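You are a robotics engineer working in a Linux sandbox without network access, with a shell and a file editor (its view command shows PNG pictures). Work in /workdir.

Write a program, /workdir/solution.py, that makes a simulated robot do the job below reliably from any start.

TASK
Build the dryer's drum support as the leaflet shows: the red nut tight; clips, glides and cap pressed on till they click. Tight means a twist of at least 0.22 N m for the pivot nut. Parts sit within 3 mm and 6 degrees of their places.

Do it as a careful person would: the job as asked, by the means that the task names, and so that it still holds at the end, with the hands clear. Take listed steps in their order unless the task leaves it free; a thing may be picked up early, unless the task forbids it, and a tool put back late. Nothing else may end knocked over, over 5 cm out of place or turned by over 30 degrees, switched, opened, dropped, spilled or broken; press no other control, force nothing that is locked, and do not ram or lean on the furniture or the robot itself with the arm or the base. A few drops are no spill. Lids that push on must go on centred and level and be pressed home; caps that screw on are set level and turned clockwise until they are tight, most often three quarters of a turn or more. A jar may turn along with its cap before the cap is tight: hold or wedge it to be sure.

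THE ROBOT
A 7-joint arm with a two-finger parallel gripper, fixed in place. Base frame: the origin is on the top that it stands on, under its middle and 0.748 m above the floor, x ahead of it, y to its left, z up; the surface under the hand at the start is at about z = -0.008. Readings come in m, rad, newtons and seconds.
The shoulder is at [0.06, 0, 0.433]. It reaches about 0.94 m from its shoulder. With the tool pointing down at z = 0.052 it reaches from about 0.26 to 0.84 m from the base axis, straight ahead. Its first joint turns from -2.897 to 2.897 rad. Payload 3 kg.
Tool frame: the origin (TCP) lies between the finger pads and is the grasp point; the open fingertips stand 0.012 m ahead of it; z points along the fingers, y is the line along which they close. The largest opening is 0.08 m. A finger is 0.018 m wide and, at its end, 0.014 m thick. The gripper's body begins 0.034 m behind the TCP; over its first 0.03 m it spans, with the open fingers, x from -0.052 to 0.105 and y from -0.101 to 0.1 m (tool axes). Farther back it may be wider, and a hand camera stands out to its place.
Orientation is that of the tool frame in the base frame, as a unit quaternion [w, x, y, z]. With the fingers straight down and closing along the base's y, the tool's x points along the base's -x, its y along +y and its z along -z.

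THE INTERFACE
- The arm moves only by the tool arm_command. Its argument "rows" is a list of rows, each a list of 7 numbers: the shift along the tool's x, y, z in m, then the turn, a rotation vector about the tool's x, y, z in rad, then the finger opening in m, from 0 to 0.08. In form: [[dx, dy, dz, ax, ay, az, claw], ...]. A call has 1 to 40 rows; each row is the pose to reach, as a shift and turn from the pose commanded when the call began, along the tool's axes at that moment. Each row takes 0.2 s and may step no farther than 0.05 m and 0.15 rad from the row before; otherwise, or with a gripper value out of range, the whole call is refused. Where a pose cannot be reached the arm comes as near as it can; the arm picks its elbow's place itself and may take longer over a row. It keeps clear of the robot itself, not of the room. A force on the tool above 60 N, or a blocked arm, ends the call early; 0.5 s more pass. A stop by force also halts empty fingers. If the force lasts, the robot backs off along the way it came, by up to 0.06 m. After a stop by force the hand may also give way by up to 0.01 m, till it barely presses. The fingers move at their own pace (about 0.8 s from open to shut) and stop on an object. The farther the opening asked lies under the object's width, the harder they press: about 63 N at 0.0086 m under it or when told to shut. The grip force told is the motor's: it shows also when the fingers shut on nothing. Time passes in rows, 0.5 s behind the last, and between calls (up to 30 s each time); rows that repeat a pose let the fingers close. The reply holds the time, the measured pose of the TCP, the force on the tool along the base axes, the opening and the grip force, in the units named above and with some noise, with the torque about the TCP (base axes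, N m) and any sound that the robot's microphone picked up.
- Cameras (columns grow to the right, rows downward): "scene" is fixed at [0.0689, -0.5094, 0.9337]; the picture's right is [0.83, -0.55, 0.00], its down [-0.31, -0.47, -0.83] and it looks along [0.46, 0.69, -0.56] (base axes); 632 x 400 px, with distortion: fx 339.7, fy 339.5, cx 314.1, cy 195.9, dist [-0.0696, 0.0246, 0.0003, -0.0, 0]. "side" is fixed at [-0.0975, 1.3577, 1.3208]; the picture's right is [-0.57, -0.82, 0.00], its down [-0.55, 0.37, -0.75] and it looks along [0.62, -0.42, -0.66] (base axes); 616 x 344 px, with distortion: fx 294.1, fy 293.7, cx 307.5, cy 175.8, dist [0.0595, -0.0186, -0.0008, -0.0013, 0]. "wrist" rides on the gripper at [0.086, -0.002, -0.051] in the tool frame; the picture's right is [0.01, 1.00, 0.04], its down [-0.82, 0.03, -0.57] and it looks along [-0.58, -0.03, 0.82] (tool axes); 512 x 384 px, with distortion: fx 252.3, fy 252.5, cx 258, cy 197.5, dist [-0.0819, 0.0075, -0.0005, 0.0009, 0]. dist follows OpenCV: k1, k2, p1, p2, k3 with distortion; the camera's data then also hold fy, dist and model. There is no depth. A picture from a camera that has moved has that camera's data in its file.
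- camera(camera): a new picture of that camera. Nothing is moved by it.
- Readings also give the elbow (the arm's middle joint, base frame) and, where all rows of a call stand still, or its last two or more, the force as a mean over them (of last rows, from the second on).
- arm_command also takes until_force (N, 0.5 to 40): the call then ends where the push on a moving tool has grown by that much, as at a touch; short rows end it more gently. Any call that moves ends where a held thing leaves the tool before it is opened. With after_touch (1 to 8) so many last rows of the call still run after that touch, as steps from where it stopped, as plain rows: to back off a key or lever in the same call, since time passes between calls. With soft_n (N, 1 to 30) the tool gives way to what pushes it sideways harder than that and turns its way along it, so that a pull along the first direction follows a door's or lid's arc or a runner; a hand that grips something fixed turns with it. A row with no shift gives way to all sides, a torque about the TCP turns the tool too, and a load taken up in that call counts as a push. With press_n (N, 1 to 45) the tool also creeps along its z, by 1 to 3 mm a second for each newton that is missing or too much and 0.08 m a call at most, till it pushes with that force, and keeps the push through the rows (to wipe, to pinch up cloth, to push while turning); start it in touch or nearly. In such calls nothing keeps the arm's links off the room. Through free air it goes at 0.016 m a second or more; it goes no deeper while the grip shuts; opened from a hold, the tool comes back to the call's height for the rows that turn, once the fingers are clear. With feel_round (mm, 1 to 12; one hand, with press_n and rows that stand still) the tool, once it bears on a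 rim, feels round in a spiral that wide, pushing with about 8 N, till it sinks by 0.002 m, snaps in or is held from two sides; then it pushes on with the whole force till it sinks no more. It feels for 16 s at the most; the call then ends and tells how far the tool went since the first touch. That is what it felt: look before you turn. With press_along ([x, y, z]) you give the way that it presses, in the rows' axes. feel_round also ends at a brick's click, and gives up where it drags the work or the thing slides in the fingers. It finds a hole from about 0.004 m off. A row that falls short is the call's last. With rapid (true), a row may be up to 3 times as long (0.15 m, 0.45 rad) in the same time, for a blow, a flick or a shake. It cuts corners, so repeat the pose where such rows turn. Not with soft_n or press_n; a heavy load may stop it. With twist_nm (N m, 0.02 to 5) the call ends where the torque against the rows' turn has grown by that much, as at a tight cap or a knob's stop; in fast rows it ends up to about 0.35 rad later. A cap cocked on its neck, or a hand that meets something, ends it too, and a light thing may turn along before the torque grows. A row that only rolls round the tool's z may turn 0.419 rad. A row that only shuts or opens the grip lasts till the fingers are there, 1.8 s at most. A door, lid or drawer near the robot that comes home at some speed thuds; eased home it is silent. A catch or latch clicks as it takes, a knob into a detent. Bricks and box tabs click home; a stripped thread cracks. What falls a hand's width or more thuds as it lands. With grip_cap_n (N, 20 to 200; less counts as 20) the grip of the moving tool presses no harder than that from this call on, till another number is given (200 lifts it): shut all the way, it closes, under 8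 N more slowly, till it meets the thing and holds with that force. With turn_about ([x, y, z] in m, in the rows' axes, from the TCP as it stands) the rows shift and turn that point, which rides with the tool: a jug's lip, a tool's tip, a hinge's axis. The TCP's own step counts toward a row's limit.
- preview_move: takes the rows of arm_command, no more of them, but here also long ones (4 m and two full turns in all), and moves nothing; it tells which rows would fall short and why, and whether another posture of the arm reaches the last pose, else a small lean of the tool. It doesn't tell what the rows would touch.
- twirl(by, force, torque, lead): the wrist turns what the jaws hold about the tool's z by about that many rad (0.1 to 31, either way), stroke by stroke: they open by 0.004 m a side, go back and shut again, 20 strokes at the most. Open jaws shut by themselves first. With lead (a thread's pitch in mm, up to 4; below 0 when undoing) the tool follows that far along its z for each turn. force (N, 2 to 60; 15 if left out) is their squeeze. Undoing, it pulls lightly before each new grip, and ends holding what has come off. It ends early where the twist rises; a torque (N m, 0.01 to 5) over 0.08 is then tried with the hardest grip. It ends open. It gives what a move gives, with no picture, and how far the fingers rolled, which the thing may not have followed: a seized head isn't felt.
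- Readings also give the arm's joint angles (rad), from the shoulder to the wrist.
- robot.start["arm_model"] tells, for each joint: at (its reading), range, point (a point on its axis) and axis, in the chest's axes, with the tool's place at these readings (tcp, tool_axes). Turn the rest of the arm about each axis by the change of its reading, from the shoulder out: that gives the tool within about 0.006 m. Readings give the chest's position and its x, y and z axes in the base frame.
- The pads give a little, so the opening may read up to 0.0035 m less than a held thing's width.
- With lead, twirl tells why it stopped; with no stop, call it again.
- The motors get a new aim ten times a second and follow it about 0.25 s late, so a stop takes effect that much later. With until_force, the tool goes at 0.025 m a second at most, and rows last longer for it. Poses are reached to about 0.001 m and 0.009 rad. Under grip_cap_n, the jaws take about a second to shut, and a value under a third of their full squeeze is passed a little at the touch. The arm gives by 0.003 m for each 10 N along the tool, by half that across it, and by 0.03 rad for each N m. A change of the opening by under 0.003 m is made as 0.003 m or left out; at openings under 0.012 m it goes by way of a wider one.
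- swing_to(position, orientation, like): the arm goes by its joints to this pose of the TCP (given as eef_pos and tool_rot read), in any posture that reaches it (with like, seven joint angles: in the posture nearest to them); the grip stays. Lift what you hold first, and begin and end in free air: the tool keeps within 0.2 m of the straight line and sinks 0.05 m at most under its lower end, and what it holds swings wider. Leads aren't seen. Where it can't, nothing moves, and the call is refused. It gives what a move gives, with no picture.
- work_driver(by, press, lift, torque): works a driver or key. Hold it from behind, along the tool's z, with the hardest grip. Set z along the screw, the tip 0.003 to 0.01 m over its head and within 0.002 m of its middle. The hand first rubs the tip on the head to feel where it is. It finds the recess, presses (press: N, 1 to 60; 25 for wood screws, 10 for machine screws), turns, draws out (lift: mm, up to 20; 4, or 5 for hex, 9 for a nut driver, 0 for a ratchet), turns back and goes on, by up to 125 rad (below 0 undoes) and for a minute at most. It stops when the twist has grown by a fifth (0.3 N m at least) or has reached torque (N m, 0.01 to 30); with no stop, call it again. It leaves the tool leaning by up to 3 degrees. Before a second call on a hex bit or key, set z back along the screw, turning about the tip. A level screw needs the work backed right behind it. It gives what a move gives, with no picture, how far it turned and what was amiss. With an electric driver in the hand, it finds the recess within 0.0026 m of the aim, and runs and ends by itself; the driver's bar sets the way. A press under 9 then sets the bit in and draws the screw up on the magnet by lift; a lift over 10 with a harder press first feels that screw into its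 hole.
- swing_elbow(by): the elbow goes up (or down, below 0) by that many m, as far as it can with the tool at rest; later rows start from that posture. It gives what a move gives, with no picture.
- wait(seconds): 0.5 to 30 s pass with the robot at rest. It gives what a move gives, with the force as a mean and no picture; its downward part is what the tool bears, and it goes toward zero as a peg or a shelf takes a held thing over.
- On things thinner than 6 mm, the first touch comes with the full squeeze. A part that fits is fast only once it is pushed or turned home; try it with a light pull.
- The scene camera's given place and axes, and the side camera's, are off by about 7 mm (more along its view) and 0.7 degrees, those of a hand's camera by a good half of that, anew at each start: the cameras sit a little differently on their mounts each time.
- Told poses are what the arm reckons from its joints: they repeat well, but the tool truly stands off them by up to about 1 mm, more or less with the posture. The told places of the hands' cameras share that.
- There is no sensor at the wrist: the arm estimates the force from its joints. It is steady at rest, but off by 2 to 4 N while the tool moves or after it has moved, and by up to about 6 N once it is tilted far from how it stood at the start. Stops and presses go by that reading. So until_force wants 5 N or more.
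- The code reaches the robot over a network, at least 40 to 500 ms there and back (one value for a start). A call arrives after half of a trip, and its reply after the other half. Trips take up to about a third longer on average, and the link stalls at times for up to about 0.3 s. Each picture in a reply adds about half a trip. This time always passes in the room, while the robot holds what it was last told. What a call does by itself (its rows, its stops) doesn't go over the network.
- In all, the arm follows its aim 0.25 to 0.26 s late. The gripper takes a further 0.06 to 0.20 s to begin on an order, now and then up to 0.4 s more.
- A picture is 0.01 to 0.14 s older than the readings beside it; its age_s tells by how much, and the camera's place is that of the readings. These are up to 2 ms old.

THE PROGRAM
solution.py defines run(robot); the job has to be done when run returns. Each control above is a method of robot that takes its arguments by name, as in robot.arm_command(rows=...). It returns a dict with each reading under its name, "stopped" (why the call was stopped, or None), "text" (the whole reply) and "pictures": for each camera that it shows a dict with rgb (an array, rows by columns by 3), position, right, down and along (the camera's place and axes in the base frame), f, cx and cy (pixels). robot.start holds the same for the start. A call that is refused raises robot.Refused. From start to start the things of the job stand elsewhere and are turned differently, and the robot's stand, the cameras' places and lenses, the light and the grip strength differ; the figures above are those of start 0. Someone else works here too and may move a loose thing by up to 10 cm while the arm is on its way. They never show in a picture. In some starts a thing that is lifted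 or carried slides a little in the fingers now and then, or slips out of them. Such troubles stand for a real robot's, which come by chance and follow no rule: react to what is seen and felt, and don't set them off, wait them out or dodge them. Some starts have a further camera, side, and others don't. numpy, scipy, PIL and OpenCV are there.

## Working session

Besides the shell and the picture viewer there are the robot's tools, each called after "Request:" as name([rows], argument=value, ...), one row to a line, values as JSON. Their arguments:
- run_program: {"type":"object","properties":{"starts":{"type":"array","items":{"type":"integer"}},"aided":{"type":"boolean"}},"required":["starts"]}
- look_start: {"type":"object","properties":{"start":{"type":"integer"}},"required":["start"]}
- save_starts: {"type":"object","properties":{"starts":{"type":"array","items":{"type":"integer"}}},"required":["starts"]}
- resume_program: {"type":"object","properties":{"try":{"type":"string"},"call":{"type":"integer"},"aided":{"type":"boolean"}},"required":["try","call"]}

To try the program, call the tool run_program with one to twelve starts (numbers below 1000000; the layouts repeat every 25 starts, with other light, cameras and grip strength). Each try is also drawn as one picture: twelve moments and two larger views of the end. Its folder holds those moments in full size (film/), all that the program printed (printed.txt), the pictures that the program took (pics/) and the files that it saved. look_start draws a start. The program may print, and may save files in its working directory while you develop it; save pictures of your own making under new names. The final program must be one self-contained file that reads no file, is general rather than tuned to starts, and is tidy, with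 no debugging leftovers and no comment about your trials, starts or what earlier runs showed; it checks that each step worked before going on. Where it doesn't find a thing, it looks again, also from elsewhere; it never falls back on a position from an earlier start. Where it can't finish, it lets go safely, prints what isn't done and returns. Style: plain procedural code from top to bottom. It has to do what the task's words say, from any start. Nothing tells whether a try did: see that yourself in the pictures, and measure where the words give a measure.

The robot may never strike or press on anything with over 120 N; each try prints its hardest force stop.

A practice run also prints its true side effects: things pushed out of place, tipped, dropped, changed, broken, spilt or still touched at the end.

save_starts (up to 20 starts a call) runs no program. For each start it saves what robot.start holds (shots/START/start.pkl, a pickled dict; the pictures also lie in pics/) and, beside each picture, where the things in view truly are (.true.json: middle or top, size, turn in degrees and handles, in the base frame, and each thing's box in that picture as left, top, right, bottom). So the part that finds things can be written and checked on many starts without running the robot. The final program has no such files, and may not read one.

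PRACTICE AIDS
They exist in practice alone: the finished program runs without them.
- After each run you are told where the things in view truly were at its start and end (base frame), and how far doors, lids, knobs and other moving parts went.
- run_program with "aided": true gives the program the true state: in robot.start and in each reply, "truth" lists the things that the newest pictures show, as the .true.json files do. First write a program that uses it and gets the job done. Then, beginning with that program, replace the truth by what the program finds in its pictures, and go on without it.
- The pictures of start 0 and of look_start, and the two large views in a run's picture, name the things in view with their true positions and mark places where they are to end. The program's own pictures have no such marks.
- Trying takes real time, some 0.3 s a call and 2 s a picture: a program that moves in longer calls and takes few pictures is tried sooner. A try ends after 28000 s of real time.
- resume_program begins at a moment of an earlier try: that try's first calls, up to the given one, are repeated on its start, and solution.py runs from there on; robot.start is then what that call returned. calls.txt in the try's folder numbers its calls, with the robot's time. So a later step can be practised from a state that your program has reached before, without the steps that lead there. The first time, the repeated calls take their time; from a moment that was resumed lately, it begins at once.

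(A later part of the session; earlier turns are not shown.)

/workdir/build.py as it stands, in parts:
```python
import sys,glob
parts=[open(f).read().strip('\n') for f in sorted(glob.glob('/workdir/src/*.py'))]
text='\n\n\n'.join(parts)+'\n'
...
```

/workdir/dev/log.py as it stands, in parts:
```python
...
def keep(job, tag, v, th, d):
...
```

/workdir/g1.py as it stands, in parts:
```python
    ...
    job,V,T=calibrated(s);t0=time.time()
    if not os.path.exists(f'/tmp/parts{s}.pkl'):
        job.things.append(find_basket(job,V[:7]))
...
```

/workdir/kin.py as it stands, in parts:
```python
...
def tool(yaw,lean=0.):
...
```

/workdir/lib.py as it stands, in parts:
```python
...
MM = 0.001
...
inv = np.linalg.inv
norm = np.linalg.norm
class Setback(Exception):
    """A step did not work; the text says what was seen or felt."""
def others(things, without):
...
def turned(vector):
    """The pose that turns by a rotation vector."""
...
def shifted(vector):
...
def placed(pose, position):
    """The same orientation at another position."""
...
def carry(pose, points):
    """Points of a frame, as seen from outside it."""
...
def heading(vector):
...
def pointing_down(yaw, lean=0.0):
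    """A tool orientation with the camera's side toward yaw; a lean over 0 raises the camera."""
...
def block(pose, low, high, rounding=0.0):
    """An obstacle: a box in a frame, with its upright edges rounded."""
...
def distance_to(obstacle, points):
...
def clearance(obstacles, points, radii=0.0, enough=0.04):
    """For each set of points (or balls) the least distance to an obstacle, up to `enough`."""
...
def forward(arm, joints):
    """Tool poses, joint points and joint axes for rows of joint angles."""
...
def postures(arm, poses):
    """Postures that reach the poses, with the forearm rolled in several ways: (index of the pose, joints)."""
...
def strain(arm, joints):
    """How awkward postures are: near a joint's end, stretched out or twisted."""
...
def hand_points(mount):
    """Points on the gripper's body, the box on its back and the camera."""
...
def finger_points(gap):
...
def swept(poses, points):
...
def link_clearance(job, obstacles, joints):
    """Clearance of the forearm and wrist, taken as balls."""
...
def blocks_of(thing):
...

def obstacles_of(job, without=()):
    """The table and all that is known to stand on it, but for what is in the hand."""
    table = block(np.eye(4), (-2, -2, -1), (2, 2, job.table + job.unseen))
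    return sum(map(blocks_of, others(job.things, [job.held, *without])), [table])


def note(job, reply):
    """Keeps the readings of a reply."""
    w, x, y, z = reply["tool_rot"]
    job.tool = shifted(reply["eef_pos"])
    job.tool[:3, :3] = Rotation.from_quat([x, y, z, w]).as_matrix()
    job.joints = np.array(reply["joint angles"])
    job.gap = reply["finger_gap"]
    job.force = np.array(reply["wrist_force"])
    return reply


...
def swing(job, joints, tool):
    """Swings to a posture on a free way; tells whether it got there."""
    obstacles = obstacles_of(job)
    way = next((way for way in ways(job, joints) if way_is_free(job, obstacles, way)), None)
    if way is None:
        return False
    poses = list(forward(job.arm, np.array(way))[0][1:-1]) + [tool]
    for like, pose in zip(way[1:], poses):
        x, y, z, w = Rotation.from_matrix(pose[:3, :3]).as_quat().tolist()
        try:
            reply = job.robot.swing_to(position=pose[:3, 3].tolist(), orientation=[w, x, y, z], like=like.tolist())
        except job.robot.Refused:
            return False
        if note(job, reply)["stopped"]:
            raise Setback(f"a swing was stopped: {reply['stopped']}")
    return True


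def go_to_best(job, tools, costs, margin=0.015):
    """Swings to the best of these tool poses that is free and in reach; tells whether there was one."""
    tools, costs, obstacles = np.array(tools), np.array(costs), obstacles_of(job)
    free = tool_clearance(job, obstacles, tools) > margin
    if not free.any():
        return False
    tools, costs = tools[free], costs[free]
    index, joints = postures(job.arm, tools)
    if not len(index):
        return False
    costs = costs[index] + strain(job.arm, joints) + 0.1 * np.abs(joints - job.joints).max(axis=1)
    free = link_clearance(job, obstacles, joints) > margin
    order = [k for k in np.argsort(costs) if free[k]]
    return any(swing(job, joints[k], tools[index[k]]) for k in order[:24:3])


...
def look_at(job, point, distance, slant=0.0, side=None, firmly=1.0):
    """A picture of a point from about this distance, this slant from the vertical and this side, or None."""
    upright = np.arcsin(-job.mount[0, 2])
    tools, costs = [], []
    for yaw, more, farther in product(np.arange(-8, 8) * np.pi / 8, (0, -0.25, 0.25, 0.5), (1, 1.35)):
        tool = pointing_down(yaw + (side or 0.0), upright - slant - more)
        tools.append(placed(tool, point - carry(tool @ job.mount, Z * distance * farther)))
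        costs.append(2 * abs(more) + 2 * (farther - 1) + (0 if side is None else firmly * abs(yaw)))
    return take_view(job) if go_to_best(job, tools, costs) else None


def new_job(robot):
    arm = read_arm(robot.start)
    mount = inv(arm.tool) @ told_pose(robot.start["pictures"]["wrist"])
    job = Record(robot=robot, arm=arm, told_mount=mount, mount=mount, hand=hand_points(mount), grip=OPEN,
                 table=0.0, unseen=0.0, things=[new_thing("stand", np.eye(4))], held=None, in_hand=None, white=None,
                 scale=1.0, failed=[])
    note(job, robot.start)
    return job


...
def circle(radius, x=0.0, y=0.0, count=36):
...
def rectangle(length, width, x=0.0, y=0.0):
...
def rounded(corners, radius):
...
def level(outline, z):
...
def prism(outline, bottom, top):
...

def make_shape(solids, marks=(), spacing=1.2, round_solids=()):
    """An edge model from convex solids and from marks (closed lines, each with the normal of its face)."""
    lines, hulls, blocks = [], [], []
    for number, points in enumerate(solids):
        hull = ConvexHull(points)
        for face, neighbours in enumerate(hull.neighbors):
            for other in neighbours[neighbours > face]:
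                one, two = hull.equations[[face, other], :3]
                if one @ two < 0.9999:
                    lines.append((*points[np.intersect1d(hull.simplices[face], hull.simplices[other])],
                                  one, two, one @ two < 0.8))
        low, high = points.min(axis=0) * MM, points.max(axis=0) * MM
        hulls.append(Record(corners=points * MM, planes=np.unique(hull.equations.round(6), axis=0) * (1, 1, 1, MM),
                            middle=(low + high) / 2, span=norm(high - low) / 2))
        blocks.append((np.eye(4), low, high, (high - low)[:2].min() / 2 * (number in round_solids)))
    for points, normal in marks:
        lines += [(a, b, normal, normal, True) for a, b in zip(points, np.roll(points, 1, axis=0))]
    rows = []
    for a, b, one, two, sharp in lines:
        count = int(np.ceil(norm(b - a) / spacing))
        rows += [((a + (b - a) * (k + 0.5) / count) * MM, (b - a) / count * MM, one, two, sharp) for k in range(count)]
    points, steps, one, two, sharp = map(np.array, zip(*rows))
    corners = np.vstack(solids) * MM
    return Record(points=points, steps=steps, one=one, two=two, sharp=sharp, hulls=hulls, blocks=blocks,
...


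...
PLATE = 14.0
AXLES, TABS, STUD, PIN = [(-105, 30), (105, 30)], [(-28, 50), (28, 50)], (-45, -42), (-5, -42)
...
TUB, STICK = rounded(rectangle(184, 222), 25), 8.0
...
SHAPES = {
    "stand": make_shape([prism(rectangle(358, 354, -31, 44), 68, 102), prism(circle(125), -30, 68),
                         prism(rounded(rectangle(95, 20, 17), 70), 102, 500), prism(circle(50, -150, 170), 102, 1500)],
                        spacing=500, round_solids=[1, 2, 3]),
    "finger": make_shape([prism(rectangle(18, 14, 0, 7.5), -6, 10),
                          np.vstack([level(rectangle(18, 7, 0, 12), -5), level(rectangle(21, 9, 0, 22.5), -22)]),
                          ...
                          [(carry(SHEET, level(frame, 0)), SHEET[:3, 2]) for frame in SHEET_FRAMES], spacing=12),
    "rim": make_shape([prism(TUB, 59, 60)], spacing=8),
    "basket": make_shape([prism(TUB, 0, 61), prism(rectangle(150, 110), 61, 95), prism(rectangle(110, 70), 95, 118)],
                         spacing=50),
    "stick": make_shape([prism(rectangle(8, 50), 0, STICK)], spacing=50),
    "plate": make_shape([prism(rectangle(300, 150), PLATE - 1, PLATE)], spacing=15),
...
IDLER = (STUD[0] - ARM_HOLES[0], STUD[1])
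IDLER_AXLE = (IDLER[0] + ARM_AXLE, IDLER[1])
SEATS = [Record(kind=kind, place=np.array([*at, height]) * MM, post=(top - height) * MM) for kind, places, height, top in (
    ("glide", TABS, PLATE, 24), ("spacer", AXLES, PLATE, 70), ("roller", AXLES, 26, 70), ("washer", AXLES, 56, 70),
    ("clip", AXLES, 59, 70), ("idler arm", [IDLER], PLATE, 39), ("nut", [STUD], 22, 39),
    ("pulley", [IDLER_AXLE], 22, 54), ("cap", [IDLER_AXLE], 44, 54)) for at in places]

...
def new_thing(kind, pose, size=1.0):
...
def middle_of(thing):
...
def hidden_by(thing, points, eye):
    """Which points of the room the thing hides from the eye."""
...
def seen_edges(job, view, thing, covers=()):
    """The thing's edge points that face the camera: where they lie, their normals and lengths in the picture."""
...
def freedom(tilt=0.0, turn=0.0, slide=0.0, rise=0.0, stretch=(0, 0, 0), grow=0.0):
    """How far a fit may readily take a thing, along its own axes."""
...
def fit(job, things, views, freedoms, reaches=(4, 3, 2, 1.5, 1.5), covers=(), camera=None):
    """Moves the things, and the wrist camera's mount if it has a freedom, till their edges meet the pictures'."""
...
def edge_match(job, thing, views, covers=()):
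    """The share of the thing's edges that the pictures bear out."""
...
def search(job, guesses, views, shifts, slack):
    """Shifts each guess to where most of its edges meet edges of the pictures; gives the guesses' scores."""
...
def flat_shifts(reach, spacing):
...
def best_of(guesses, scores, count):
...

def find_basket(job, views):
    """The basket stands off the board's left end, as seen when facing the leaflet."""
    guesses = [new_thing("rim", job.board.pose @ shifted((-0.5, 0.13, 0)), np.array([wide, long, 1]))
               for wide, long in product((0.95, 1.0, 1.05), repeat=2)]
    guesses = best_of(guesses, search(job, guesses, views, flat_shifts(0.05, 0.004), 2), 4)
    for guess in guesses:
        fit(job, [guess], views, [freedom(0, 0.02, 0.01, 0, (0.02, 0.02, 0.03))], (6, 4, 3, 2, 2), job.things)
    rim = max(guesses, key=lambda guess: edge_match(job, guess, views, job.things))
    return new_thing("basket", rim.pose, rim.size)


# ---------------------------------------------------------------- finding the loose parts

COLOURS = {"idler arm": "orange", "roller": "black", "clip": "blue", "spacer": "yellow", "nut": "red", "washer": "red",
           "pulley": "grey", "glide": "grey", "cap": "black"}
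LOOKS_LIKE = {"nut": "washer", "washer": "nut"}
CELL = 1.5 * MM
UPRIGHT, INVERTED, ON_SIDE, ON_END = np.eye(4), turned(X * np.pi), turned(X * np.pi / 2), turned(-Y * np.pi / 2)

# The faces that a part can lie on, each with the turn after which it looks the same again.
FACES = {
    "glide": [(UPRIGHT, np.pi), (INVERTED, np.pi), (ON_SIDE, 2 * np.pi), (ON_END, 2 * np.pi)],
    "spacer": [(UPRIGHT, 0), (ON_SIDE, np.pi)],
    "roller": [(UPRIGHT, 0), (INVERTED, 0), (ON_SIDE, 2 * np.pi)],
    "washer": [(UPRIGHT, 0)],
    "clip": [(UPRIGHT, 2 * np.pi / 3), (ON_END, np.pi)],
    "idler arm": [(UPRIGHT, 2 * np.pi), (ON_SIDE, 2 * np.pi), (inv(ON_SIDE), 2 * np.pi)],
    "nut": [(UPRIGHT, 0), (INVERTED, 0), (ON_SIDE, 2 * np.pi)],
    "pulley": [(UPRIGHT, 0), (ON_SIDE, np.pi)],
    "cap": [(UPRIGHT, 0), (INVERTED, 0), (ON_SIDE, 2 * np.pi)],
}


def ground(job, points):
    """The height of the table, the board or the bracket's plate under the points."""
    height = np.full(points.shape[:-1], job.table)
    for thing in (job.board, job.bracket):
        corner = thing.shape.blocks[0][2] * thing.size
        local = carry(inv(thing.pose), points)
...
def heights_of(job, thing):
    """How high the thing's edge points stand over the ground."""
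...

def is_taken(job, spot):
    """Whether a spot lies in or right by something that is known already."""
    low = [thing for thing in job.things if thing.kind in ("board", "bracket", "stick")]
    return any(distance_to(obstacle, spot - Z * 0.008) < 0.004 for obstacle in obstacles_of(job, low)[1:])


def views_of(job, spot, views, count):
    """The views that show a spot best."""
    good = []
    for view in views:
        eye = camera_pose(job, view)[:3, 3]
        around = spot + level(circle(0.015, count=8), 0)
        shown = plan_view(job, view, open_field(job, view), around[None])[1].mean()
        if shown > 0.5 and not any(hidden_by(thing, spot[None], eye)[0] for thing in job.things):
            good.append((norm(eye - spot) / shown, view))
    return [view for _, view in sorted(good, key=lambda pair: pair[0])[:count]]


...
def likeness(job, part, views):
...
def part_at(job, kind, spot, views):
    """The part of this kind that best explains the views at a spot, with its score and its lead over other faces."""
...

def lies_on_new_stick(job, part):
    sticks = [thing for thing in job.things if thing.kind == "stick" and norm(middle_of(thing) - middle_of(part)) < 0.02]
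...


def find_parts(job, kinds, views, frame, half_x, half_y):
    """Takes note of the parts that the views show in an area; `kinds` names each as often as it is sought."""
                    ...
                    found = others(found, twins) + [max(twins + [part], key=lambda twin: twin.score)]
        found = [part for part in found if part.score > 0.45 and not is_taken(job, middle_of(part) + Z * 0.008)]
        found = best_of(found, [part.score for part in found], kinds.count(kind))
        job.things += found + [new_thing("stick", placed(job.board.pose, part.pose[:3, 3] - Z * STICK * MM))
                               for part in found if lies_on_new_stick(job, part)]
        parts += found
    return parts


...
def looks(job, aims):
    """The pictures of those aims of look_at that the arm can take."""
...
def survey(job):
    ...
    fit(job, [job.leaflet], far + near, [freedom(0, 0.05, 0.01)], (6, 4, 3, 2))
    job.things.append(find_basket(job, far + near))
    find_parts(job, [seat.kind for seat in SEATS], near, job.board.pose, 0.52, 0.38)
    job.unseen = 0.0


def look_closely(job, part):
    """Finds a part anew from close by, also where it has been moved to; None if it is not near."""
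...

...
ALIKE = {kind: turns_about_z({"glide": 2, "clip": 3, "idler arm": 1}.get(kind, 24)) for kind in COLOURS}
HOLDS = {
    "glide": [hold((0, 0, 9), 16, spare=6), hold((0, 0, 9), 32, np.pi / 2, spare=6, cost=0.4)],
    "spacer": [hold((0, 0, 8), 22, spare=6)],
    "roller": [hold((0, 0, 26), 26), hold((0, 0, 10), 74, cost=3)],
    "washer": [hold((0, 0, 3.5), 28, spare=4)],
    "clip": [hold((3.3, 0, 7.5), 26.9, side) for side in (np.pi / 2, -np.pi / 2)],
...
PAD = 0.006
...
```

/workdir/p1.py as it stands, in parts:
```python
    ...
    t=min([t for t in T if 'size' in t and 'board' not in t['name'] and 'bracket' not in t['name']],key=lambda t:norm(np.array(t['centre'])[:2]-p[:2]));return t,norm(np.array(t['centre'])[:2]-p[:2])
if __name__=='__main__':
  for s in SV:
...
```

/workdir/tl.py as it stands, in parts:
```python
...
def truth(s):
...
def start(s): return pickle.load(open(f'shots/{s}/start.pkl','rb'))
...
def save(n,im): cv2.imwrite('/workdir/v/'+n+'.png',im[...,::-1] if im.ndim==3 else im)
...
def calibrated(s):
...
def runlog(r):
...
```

```bash
cd /workdir && python3 - <<'E'
from p1 import *
for s in SV[2:10]:
    job,V,T=calibrated(s)
    b=[t for t in truth(s-100) if 'bracket' in t['name']][0];b2=[t for t in T if 'bracket' in t['name']][0]
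    print(s,b['centre'],b['size'],b['yaw'],b2['centre'],b2['size'],b2['yaw'],round(job.table,4))
print([ (t['name'],t['centre'],t['size'],t['yaw']) for t in truth(23) if t['name'] not in KIND or 'leaf' in t['name']])
print([(s,len([t for t in truth(s) if t['name'] in KIND])) for s in range(25)])
print([(s,[round(t['centre'][2]-.0085,3) for t in truth(s) if 'board' in t['name']]) for s in range(25)])
E
```

```text
102 [0.424, 0.238, 0.037] [0.309, 0.155, 0.073] -125.0 [0.424, 0.238, 0.037] [0.309, 0.155, 0.073] -125.0 -0.0104
103 [0.484, 0.196, 0.041] [0.321, 0.161, 0.075] -45.0 [0.484, 0.196, 0.041] [0.321, 0.161, 0.075] -45.0 -0.0054
104 [0.504, 0.066, 0.036] [0.317, 0.158, 0.074] -21.0 [0.504, 0.066, 0.036] [0.317, 0.158, 0.074] -21.0 -0.0096
105 [0.328, -0.039, 0.044] [0.295, 0.147, 0.069] -145.0 [0.328, -0.039, 0.044] [0.295, 0.147, 0.069] -145.0 -0.0008
106 [0.544, 0.038, 0.039] [0.287, 0.143, 0.067] 176.0 [0.544, 0.038, 0.039] [0.287, 0.143, 0.067] 176.0 -0.0047
107 [0.444, 0.451, 0.037] [0.277, 0.139, 0.065] -61.0 [0.444, 0.451, 0.037] [0.277, 0.139, 0.065] -61.0 -0.0022
109 [0.397, 0.241, 0.039] [0.293, 0.147, 0.069] -81.0 [0.397, 0.241, 0.039] [0.293, 0.147, 0.069] -81.0 -0.0018
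110 [0.472, 0.146, 0.042] [0.296, 0.148, 0.069] -14.0 [0.472, 0.145, 0.042] [0.296, 0.148, 0.069] -14.0 -0.0015
[]
[(0, 15), (1, 16), (2, 16), (3, 16), (4, 16), (5, 16), (6, 15), (7, 16), (8, 16), (9, 16), (10, 16), (11, 16), (12, 16), (13, 16), (14, 16), (15, 16), (16, 16), (17, 12), (18, 16), (19, 16), (20, 16), (21, 16), (22, 16), (23, 15), (24, 16)]
[(0, [-0.009]), (1, [-0.008]), (2, []), (3, [-0.005]), (4, [-0.01]), (5, []), (6, []), (7, []), (8, [-0.01]), (9, [-0.002]), (10, [-0.002]), (11, [-0.009]), (12, []), (13, []), (14, []), (15, [-0.001]), (16, [-0.005]), (17, []), (18, [-0.001]), (19, [-0.001]), (20, []), (21, [-0.008]), (22, [-0.006]), (23, []), (24, [])]
```

```bash
cd /workdir && cat > g2.py <<'E'
from p1 import *
def scene(s):
    job,V,T=calibrated(s);job.things+=[new_thing(*t) for t in pickle.load(open(f'/tmp/parts{s}.pkl','rb'))];job.hand=hand_points(job.mount);return job,V,T
if __name__=='__main__':
  job,V,T=scene(int(sys.argv[1]))
  p=min([t for t in job.things if t.kind in COLOURS],key=lambda t:norm(t.pose[:2,3]-np.array(sys.argv[2:4],float)))
  order=[x.kind for x in SEATS]
  job.things=[t for t in job.things if t.kind not in order or order.index(t.kind)>=order.index(p.kind)]
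  print(p.kind,p.pose[:3,3].round(4),round(np.degrees(heading(p.pose[:,0]))),[(t.kind,d) for t in job.things if t is not p for d in [round(float(min(distance_to(o,p.pose[:3,3]) for o in blocks_of(t))),3)] if d<.12])
  ob=obstacles_of(job,[p]);R=[]
  for at,lean,roll,skew,back,dx in product(HOLDS[p.kind],np.radians(np.arange(-35,66,5)),(0,.13,-.13,.26,-.26),(0,) if len(ALIKE[p.kind])>3 else (0,.2,-.2,.4,-.4),range(0,9,2),(-.006,0,.006)):
    g=shifted(at.point*p.size)@pointing_down(at.side+skew)@turned(X*roll)@turned(Y*lean)@shifted((dx,0,-(PAD+back*MM)))
    t=p.pose@ALIKE[p.kind]@g
    f=clearance(ob,swept(t,finger_points(at.width*job.scale+.006)),enough=.002)
    if f.max()<.0003: continue
    t=t[f>=.0003];h=clearance(ob,swept(t,job.hand),enough=.02)
    for k in np.flatnonzero(h>-.003): R.append((h[k],np.degrees([heading(t[k][:,0]),lean,roll,skew]).round(),back,dx,t[k]))
  R.sort(key=lambda r:-r[0]+r[2]*.001+abs(r[1][2:]).sum()*.0003)
  n=0
  for r in R[:400]:
    i,J=postures(job.arm,r[4][None])
    if len(i): print(round(r[0]*1e3,1),*r[1:4],round(link_clearance(job,ob,J).max()*1e3),strain(job.arm,J).min().round(1));n+=1
    if n>7:break
E
export OMP_NUM_THREADS=1 OPENBLAS_NUM_THREADS=1; (python3 g2.py 101 .125 .24; python3 g2.py 104 .184 .147) > /tmp/a 2>&1 & (python3 g2.py 102 .183 .094; python3 g2.py 114 .35 .24) >/tmp/b 2>&1; wait; cat /tmp/a /tmp/b
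```

```text
clip [ 0.1242  0.2369 -0.0084] 87 [('stand', 0.078), ('board', 0.042), ('clip', 0.109)]
-2.2 [-63.  50.   0.   0.] 0 0.006 40 0.1
-0.8 [-63.  50.   0.   0.] 2 0.006 40 0.1
0.5 [-63.  50.   0.   0.] 4 0.006 40 0.1
-1.5 [-74.  50.   0. -11.] 0 0.006 40 0.0
-1.6 [-111.   50.    0.   11.] 0 0.006 36 0.0
-0.2 [-74.  50.   0. -11.] 2 0.006 40 0.0
-0.3 [-111.   50.    0.   11.] 2 0.006 37 0.0
-2.1 [177.  50.   0.   0.] 4 0.006 26 0.1
washer [0.1835 0.1473 0.0079] 0 [('stand', 0.07), ('board', 0.008), ('washer', 0.053), ('stick', 0.043), ('stick', 0.0)]
7.6 [-150.   45.    0.    0.] 0 0.006 40 0.0
9.4 [-150.   45.    0.    0.] 2 0.006 40 0.0
7.3 [-165.   45.    0.    0.] 0 0.006 40 0.1
9.0 [-165.   45.    0.    0.] 2 0.006 40 0.1
10.8 [-165.   45.    0.    0.] 4 0.006 40 0.1
12.5 [-165.   45.    0.    0.] 6 0.006 40 0.1
12.4 [-180.   45.    0.    0.] 6 0.006 40 0.1
13.9 [-180.   45.    0.    0.] 8 0.006 40 0.1
cap [ 0.1832  0.0935 -0.0102] 0 [('stand', 0.081), ('board', 0.033), ('bracket', 0.11)]
6.3 [ -0. -15.   0.   0.] 2 0.006 27 0.3
5.5 [ -0. -15.   0.   0.] 4 0.006 28 0.3
2.9 [ 15. -15.   0.   0.] 2 0.006 26 0.2
2.9 [-15. -15.   0.   0.] 2 0.006 25 0.3
0.6 [ -0. -10.   0.   0.] 0 0.006 16 0.3
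0.6 [ -0. -20.   0.   0.] 0 -0.006 26 0.3
2.6 [ -0. -20.   0.   0.] 2 0 32 0.2
4.5 [ -0. -20.   0.   0.] 4 0 33 0.2
spacer [ 0.3534  0.2387 -0.0036] 0 [('board', 0.024), ('leaflet', 0.043), ('basket', 0.05), ('roller', 0.11)]
1.1 [-164.    5.   -7.    0.] 4 -0.006 40 0.1
3.1 [-164.    5.   -7.    0.] 6 -0.006 40 0.1
5.1 [-164.    5.   -7.    0.] 8 -0.006 40 0.1
5.0 [14.  5. 15.  0.] 6 0.006 40 0.2
-1.6 [-165.    0.   -7.    0.] 2 -0.006 40 0.1
-1.7 [105.  50.   0.   0.] 4 0.006 26 0.2
-1.8 [105.  40.   0.   0.] 4 0.006 40 0.2
0.1 [-165.    0.   -7.    0.] 4 -0.006 40 0.1
```

```bash
cd /workdir && ls runs/007_start0/pics | head -40 | tr '\n' ' '; grep -n "twirl" runs/009_start106/printed.txt | cut -c1-420; python3 - <<'E'
from tl import *
d,st,log=runlog('009_start106')
for n,l in enumerate(log):
    if l[0]=='twirl' or n+1<len(log) and log[n+1][0]=='twirl': print(n+1,l[0],l[2]['joint angles'],l[2]['eef_pos'],l[2]['time_s'],l[2]['wrist_torque'])
f=sorted(glob.glob('runs/007_start0/pics/*_wrist.png'))
save('a',cv2.resize(cv2.imread(f[11])[...,::-1],None,fx=2.5,fy=2.5,interpolation=cv2.INTER_CUBIC))
E
```

```text
000_scene.json 000_scene.png 000_side.json 000_side.png 000_wrist.json 000_wrist.png 003_wrist.json 003_wrist.png 006_wrist.json 006_wrist.png 009_wrist.json 009_wrist.png 011_wrist.json 011_wrist.png 014_wrist.json 014_wrist.png 016_wrist.json 016_wrist.png 019_wrist.json 019_wrist.png 022_wrist.json 022_wrist.png 024_wrist.json 024_wrist.png 027_wrist.json 027_wrist.png 029_wrist.json 029_wrist.png 033_wrist.json 033_wrist.png 038_wrist.json 038_wrist.png 043_wrist.json 043_wrist.png 052_wrist.json 052_wrist.png 055_wrist.json 055_wrist.png 226:# 246 twirl 25 20 0.35 1.25 [-1.0, -1.1, -1.6] 0.0432 0.0 fingers rolled: 19.548 | strokes: 7
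228:# 247 twirl 25 20 0.35 1.25 [-2.4, 0.3, -0.9] 0.0435 0.1 fingers rolled: 13.073 | strokes: 8 | stopped: the twist at the wrist rose to the torque asked for
245 arm_command [0.161, 0.756, -0.014, 2.131, -0.003, 0.284, -1.333] [0.5901, 0.0768, 0.0467] 510.8 [0.09, -0.39, 0.18]
246 twirl [0.661, 0.852, -0.426, 2.072, 0.834, 0.429, 1.934] [0.5892, 0.0745, 0.0446] 575.6 [0.13, -0.1, 0.09]
247 twirl [-0.12, 0.791, 0.197, 2.105, -0.511, 0.319, -1.19] [0.5891, 0.0746, 0.0413] 655.2 [-0.04, -0.28, 0.16]
```

View /workdir/v/a.png

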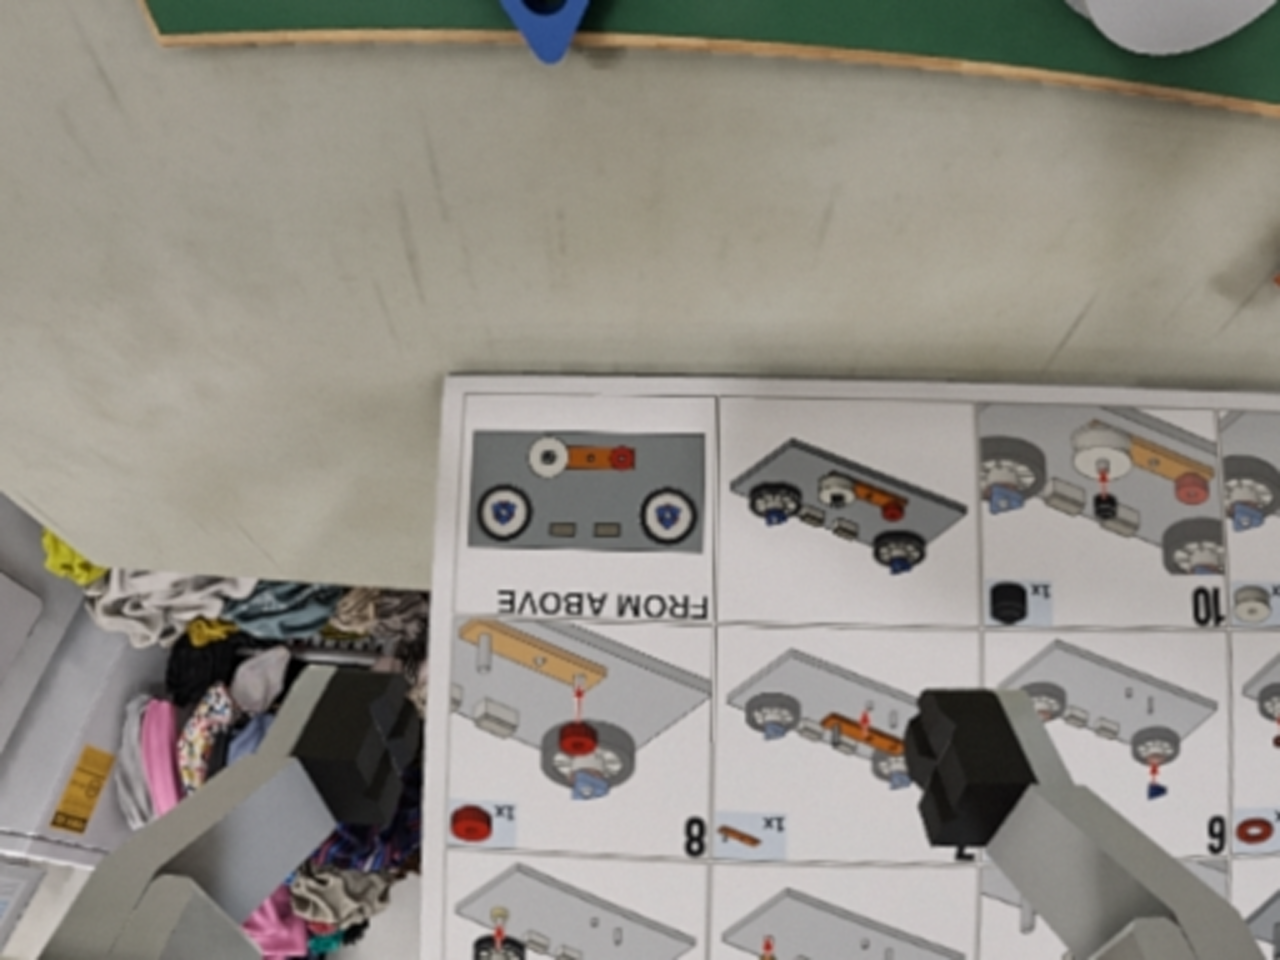

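```bash
cd /workdir
cat > h1.py <<'E'
from p1 import *
import lib
SHAPES['pl']=make_shape([prism(rectangle(347,350,-26.5,45),72,100)],spacing=8)
for s in (100,101,102,103,104,109,110,113,119):
    job,V,T=calibrated(s)
    t=new_thing('pl',np.eye(4));cov=[new_thing('stand',np.eye(4))];cov[0].shape=make_shape([prism(rounded(rectangle(95, 20, 17), 70), 102, 500)],spacing=500)
    fit(job,[t],V,[freedom(0,0,.01,.01,(.03,.03,.1))],(5,4,3,2,1.5,1.5),cov)
    c=carry(t.pose,t.shape.corners*t.size);print(s,(c.min(0)*1e3).round(1),(c.max(0)*1e3).round(1),round(edge_match(job,t,V,cov),2),(job.mount[:3,3]*1e3).round(1))
E
python3 h1.py
```

```text
100 [-199.9 -130.7   68.5] [147.1 215.8 101.3] 0.82 [ 89.1   2.1 -46.1]
101 [-200.4 -127.1   69.8] [146.5 216.4 101.7] 0.71 [ 90.2   1.  -41.9]
102 [-196.2 -130.3   67. ] [146.9 215.7 100.8] 0.83 [ 82.1  -4.4 -41. ]
103 [-200.3 -130.4   67.9] [146.7 215.5 100.4] 0.82 [ 91.9  -2.7 -53.5]
104 [-200.3 -131.1   67.7] [146.4 216.2  99.6] 0.81 [ 82.   -6.8 -42.9]
109 [-199.9 -129.5   68.2] [146.8 216.7 101.4] 0.85 [ 90.9  -0.3 -50.2]
110 [-199.6 -129.5   68.8] [147.7 215.9 101.4] 0.86 [ 92.9   2.3 -47.4]
113 [-200.2 -129.6   69.1] [146.7 215.9 101.6] 0.85 [ 90.8  -2.2 -49.2]
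119 [-200.6 -129.8   68.5] [146.5 215.8 101.8] 0.83 [ 87.8  -5.8 -47.5]
```

```bash
cd /workdir && python3 - <<'E'
from tl import *
d,st,log=runlog('009_start106')
print({k for l in log for k in l[2]})
print([(n+1,l[2]['heard']) for n,l in enumerate(log) if 'heard' in l[2]])
E
awk '/=====/{k=$2} (k=="glide"||k=="clip"||k=="cap"||k=="nut")&&/ off |TOUCH|heard|arm_c (30|45|8)|=====/' runs/009_start106/printed.txt | sed 's/it sank and bears again, or is held from two sides; the commanded pose is now the measured one/SANK/; s/the tool went since the first touch/went/' | cut -c1-170
```

```text
{'stopped in row 4', 'strokes', 'fingers rolled', 'grip_force', 'stopped', 'stopped in row 13', 'wrist_torque', 'taken', 'stopped in row 6', 'chest position', 'stopped in row 8', 'joint angles', 'mean force', 'tool_rot', 'finger_gap', "joints allow a turn about the tool's z of", 'stopped in row 10', 'stopped in row 5', 'heard', 'wrist_force', 'chest axes', 'text', 'the tool went since the first touch', 'eef_pos', 'stopped in row 3', 'time_s', 'elbow', 'pictures'}
[(41, 'snap'), (61, 'snap'), (185, 'snap'), (206, 'snap'), (282, 'snap')]
===== glide call 23 cpu 16
   off 0.2 0.1 13.3 | -0.0 0.0 -0.2
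# 40 arm_c 7 [-0.8, -0.5, -0.8] 0.0146 37.9 stopped in row 5: TOUCH
   off 0.3 -0.4 1.7 | -0.1 0.0 -0.2
# 41 arm_c 30 3 [-0.5, 0.5, -0.4] 0.0146 37.8 went: [-0.0003, -0.0003, -0.0011] | heard: snap | stopped in row 8: SANK
   off 0.2 -0.7 0.5 | -0.1 0.0 -1.2
===== glide call 44 cpu 18
   off 0.3 -0.5 12.8 | 0.2 -0.4 0.4
# 59 arm_c 7 [-4.1, 0.8, 0.7] 0.0146 37.7 stopped in row 4: TOUCH
   off 0.5 0.1 8.1 | 0.2 0.3 -0.2
# 60 arm_c 30 3 [-0.6, -2.2, 1.8] 0.0146 38.2 went: [-0.0006, 0.0003, 0.0003]
   off 1.5 -0.1 1.2 | 0.2 0.2 -0.1
# 61 arm_c 45 [-14.2, -5.7, 44.2] 0.0146 37.8 heard: snap
   off 1.3 0.1 -0.2 | 0.2 0.2 -0.1
===== clip call 171 cpu 29
   off -0.2 0.6 14.0 | 0.1 0.4 -0.1
# 185 arm_c 7 [-2.0, -0.4, -0.6] 0.0248 37.7 heard: snap | stopped in row 5: TOUCH
   off 0.1 0.1 1.2 | 0.2 -0.4 -0.2
# 186 arm_c 30 3 [-3.1, -1.3, -0.2] 0.0248 38.3 went: [0.0001, -0.0001, -0.0005] | stopped in row 8: SANK
   off 0.1 0.0 0.7 | 0.2 -0.8 -0.2
# 187 arm_c 45 [-21.3, 4.5, 44.0] 0.0248 38.1 
   off -0.5 -0.3 -0.1 | 0.0 -0.9 -0.2
===== clip call 191 cpu 30
# 197 arm_c 10 [-1.5, -0.4, 0.3] 0.0418 0.1 stopped in row 6: TOUCH
   off -0.2 0.6 14.3 | 0.4 -0.0 -0.1
   off 0.2 0.0 0.8 | -0.1 0.1 -0.1
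# 205 arm_c 30 3 [-3.0, -0.1, 2.1] 0.0246 37.7 went: [-0.0004, -0.0001, -0.0001] | stopped in row 8: SANK
   off -0.0 -0.1 0.6 | -1.5 -0.2 -0.5
# 206 arm_c 45 [-15.3, 0.5, 44.4] 0.0246 37.6 heard: snap
   off -0.1 -0.4 -1.2 | -1.5 -0.3 -0.5
===== nut call 227 cpu 32
   off -0.5 -0.1 20.0 | 0.0 0.1 -0.0
# 244 arm_c 7 [-1.4, -0.3, 1.2] 0.0278 38.4 stopped in row 6: TOUCH
   off -0.3 0.2 6.6 | -0.1 -0.2 -0.0
# 245 arm_c 8 3 [-1.4, -3.0, 7.5] 0.0277 38.3 went: [0.0007, 0.0014, -0.0023]
   off -1.7 -0.3 3.9 | -0.7 -1.5 -0.8
   off 0.1 0.1 1.8 | -2.5 0.8 138.8
   off 0.6 0.2 -1.5 | -0.7 -1.3 11.5
===== cap call 268 cpu 35
   off 1.7 -1.0 13.1 | -0.0 -0.1 0.0
# 281 arm_c 7 [0.1, -1.2, 1.9] 0.0179 38.0 stopped in row 5: TOUCH
   off 0.4 0.1 1.8 | -0.0 -0.1 0.0
# 282 arm_c 30 3 [-2.3, -2.5, -0.5] 0.0179 37.7 went: [0.0004, 0.0005, -0.0011] | heard: snap | stopped in row 8: SANK
   off 0.9 0.5 0.4 | -0.4 -0.0 -0.7
```

```bash
cd /workdir && cat > ed.py <<'E'
def sub(name,*pairs):
    p='/workdir/'+(name if '/' in name else 'src/'+name)+'.py';s=open(p).read()
    for a,b in zip(pairs[::2],pairs[1::2]):
        assert s.count(a)==1,(name,s.count(a),a[:70])
        s=s.replace(a,b)
    open(p,'w').write(s)
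def fn(name,func,new):
    import re
    p='/workdir/src/'+name+'.py';s=open(p).read()
    m=re.search(r'^def '+func+r'\(.*?(?=\n\n\n|\Z)',s,re.S|re.M);assert m,func
    s=s[:m.start()]+new.strip('\n')+s[m.end():]
    open(p,'w').write(re.sub(r'\n{4,}','\n\n\n',s).rstrip('\n')+'\n')
E
python3 - <<'E'
from ed import *
sub('31_models',
"prism(rectangle(358, 354, -31, 44), 68, 102), prism(circle(125), -30, 68),","prism(rectangle(347, 346, -26.5, 43), 68, 101), prism(circle(125), -30, 68),",
"""    "rim": make_shape([prism(TUB, 59, 60)], spacing=8),
    "basket": make_shape([prism(TUB, 0, 61), prism(rectangle(150, 110), 61, 95), prism(rectangle(110, 70), 95, 118)],
                         spacing=50),
""","""    "basket": make_shape([prism(TUB, 59, 60), prism(TUB, 0, 59), prism(rectangle(150, 110), 60, 95),
                          prism(rectangle(110, 70), 95, 118)], spacing=8, drawn=1),
""",
"""SEATS = [Record(kind=kind, place=np.array([*at, height]) * MM, post=(top - height) * MM) for kind, places, height, top in (
    ("glide", TABS, PLATE, 24), ("spacer", AXLES, PLATE, 70), ("roller", AXLES, 26, 70), ("washer", AXLES, 56, 70),
    ("clip", AXLES, 59, 70), ("idler arm", [IDLER], PLATE, 39), ("nut", [STUD], 22, 39),
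    ("pulley", [IDLER_AXLE], 22, 54), ("cap", [IDLER_AXLE], 44, 54)) for at in places]""",
"""STEPS = [("glide", TABS, PLATE, 24), ("spacer", AXLES, PLATE, 70), ("roller", AXLES, 26, 70), ("washer", AXLES, 56, 70),
         ("clip", AXLES, 60, 70), ("idler arm", [IDLER], PLATE, 39), ("nut", [STUD], 22, 39),
         ("pulley", [IDLER_AXLE], 22, 54), ("cap", [IDLER_AXLE], 44, 54)]
SEATS = [Record(kind=kind, place=np.array([*at, height]) * MM, yaw=np.pi / 2 * (kind == "clip"), post=(top - height) * MM)
         for kind, places, height, top in STEPS for at in places]""")
sub('30_shapes',"round_solids=()):\n    \"\"\"An edge model from convex solids and from marks (closed lines, each with the normal of its face).\"\"\"",
"round_solids=(), drawn=99):\n    \"\"\"A model from convex solids, with the edges of the first `drawn` and of marks (closed lines on a face).\"\"\"",
"if one @ two < 0.9999:","if one @ two < 0.9999 and number < drawn:")
sub('10_arm',
'''def obstacles_of(job, without=()):
    """The table and all that is known to stand on it, but for what is in the hand."""
    table = block(np.eye(4), (-2, -2, -1), (2, 2, job.table + job.unseen))''',
'''def obstacles_of(job, without=(), unseen=0.0):
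    """The table, with room for unseen things, and all that is known to stand on it but for what is in the hand."""
    table = block(np.eye(4), (-2, -2, -1), (2, 2, job.table + unseen))''',
'''    job.force = np.array(reply["wrist_force"])
''','''    job.clicked |= any(sound in str(reply.get("heard")) for sound in ("snap", "click"))
''',
"    obstacles = obstacles_of(job)\n    way =","    obstacles = obstacles_of(job, unseen=job.unseen)\n    way =",
"    poses = list(forward(job.arm, np.array(way))[0][1:-1]) + [tool]\n","    poses, job.way_back = list(forward(job.arm, np.array(way))[0][1:-1]) + [tool], None\n",
"np.array(costs), obstacles_of(job)","np.array(costs), obstacles_of(job, unseen=job.unseen)")
sub('20_camera',
'''    tools, costs = [], []
    for yaw, more''','''    screens = [thing for thing in job.things if thing.kind in ("stand", "leaflet", "basket")]
    tools, costs = [], []
    for yaw, more''',
'''        costs.append(2 * abs(more) + 2 * (farther - 1) + (0 if side is None else firmly * abs(yaw)))
''','''        around = point + level(circle(0.02, count=4), 0)
        hidden = sum(hidden_by(thing, around, (tools[-1] @ job.mount)[:3, 3]).sum() for thing in screens)
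        costs.append(2 * abs(more) + 2 * (farther - 1) + 0.7 * hidden + (0 if side is None else firmly * abs(yaw)))
''',
"(0, -0.25, 0.25, 0.5), (1, 1.35)","(0, -0.25, 0.25, 0.5), (1, 1.35, 1.8)",
"scale=1.0, failed=[])","scale=1.0, failed=[], blanks=[], clicked=False, way_back=None)")
fn('50_find','find_basket','''
def find_basket(job, views):
    """The basket stands off the board's left end, as seen when facing the leaflet."""
    guesses = [new_thing("basket", job.board.pose @ placed(turned(Z * yaw), (-0.5, 0.13, 0)), size)
               for size, yaw in product((0.95, 1.0, 1.05), np.arange(-5, 6) * 0.07)]
    guesses = best_of(guesses, search(job, guesses, views, flat_shifts(0.11, 0.005), 2), 4)
    for guess in guesses:
        fit(job, [guess], views, [freedom(0, 0.03, 0.01, 0, (0.03, 0.03, 0.03))], (6, 4, 3, 2, 2), job.things)
    return max(guesses, key=lambda guess: edge_match(job, guess, views, job.things))


def carry_along(job, before):
    """What sits on the bracket goes where the bracket has gone."""
    for part in job.things:
        if part.seat:
            part.pose = job.bracket.pose @ inv(before) @ part.pose


def seems_moved(job, thing, view):
    edges = seen_edges(job, view, thing, job.things)
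    return edges.lengths.sum() > 150 and edge_match(job, thing, [view], job.things) < 0.42


def find_again(job, thing, views):
    """Finds the bracket, the leaflet or the basket near where it was."""
    covers = [other for other in others(job.things, [thing]) if not other.seat]
    guesses = [new_thing(thing.kind, thing.pose @ turned(Z * yaw), thing.size) for yaw in np.arange(-14, 15) * 0.05]
    guesses = best_of(guesses, search(job, guesses, views, flat_shifts(0.12, 0.005), 2), 4)
    guesses.append(new_thing(thing.kind, thing.pose, thing.size))
    free = freedom(0.03, 0.05, 0.01, 0.005) if thing is job.bracket else freedom(0, 0.05, 0.01)
    for guess in guesses:
        fit(job, [guess], views, [free], (7, 5, 4, 3, 2, 1.5), covers)
    before = job.bracket.pose
    was = thing.pose  #dev
    thing.pose = max(guesses, key=lambda guess: edge_match(job, guess, views, covers)).pose
    carry_along(job, before)
    keep(job, "again " + thing.kind, views[-1], [thing], inv(was) @ thing.pose)  #dev
''')
fn('55_parts','is_taken','''
def is_taken(job, spot):
    """Whether a spot lies in or right by something that is known already."""
    low = [thing for thing in job.things if thing.kind in ("board", "bracket", "stick")]
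    return any(distance_to(obstacle, spot - Z * 0.008) < 0.004 for obstacle in obstacles_of(job, low)[1:])


def is_blank(job, kind, spot):
    """Whether a closer look has shown that no part of this kind lies at a spot."""
    return any(kind == sought and norm((spot - where)[:2]) < 0.015 for sought, where in job.blanks)
''')
sub('55_parts','''    good = []
    for view in views:
''','''    good, covers = [], [thing for thing in job.things if norm(middle_of(thing) - spot) > MM]
    for view in views:
''',"hidden_by(thing, spot[None], eye)[0] for thing in job.things)","hidden_by(thing, spot[None], eye)[0] for thing in covers)",
'''        found = [part for part in found if part.score > 0.45 and not is_taken(job, middle_of(part) + Z * 0.008)]
''','''        found = [part for part in found if part.score > 0.45 and not is_taken(job, middle_of(part) + Z * 0.008)
                 and not is_blank(job, kind, middle_of(part))]
''','''        job.things += found + [new_thing("stick", placed(job.board.pose, part.pose[:3, 3] - Z * STICK * MM))
                               for part in found if lies_on_new_stick(job, part)]
''','''        job.things += found
''')
fn('55_parts','lies_on_new_stick','''
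def note_stick(job, part):
    """A washer that is raised off the board lies on a stick, which runs across the board."""
    if part.kind == "washer" and heights_of(job, part).min() > STICK * MM / 2:
        job.things.append(new_thing("stick", placed(job.board.pose, part.pose[:3, 3] - Z * STICK * MM)))


def loose_parts(job, kind=None):
    return [thing for thing in others(job.things, [job.held])
            if thing.kind in COLOURS and not thing.seat and kind in (None, thing.kind)]


def missing_kinds(job):
    """The kinds of the parts whose whereabouts are not known, each as often as it is missing."""
    known = [thing.kind for thing in job.things]
    return [kind for kind, places, _, _ in STEPS for _ in range(len(places) - known.count(kind))]
''')
sub('58_survey','''    job.things.append(find_basket(job, far + near))
    find_parts(job, [seat.kind for seat in SEATS], near, job.board.pose, 0.52, 0.38)
    job.unseen = 0.0
''','''    job.basket = find_basket(job, far + near)
    job.things.append(job.basket)
    find_parts(job, missing_kinds(job), near, job.board.pose, 0.52, 0.38)
    job.unseen = 0.035
''')
fn('58_survey','look_closely','''
def take_stock(job, spot, distance=0.33, slant=0.0):
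    """Looks over the surroundings of a spot, and finds anew what has been moved there; gives the views."""
    views = looks(job, [(spot, distance, slant)])
    for view in views:
        for thing in (job.leaflet, job.basket, job.bracket):
            if seems_moved(job, thing, view):
                print("   moved?", thing.kind, round(edge_match(job, thing, [view], job.things), 2))  #dev
                find_again(job, thing, views + looks(job, [(middle_of(thing), 0.42, 0.4, heading(-thing.pose[:3, 1]))]))
        gone = [part for part in loose_parts(job)
                if views_of(job, middle_of(part), views, 1) and likeness(job, part, views) < 0.3]
        job.things = others(job.things, gone)
        if missing_kinds(job):
            print("   gone", [part.kind for part in gone], "missing", missing_kinds(job), "@", job.robot.n)  #dev
            find_parts(job, missing_kinds(job), views, shifted(spot), 0.2, 0.2)
    return views


def look_closely(job, part, views):
    """Looks at a part from several sides till it is clear how it lies; None if it is not there."""
    side = None
    for count in (1, 2, 3):
        spot = middle_of(part)
        views = looks(job, [(spot, 0.12 + part.shape.radius, 0.75 * (count != 2), side)]) + views
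        job.things = others(job.things, [part])
        if not views:
            return None
        part = part_at(job, part.kind, spot, views)
        closely(job, part, spot, views)  #dev
        if part.score < 0.2 + 0.08 * count:
            job.blanks.append((part.kind, spot))
            return None
        job.things.append(part)
        if part.score > 0.65 and part.lead > 0.08 / count ** 2:
            break
        side = heading(job.tool[:3, 0]) + np.pi / 2 * (count - 1)
    note_stick(job, part)
    return part


def seek(job, kind):
    """Finds a loose part of a kind: where one was last seen, else all over the table."""
    places = carry(job.board.pose, level(list(product((-0.39, -0.13, 0.13, 0.39), (-0.27, -0.04, 0.19))), 0))
    for distance, slant in ((0.33, 0.0), (0.24, 0.6)):
        spots = list(places)
        while spots:
            known = [middle_of(part) for part in loose_parts(job, kind)] + job.last_seen
            spot = min(known or spots, key=lambda spot: norm(spot - job.tool[:3, 3]))
            spots, job.last_seen = others(spots, [spot]), []
            views = take_stock(job, spot, distance, slant)
            part = min(loose_parts(job, kind), key=lambda part: norm(middle_of(part) - spot), default=None)
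            if part and norm(middle_of(part) - spot) < 0.2:
                spot, part = middle_of(part), look_closely(job, part, views_of(job, middle_of(part), views, 1))
                if part:
                    return part
                job.last_seen = [spot]
    raise Setback(f"the {kind} was not found")
''')
sub('20_camera',"blanks=[], ","blanks=[], last_seen=[], ")
E
```

```text
(no output)
```

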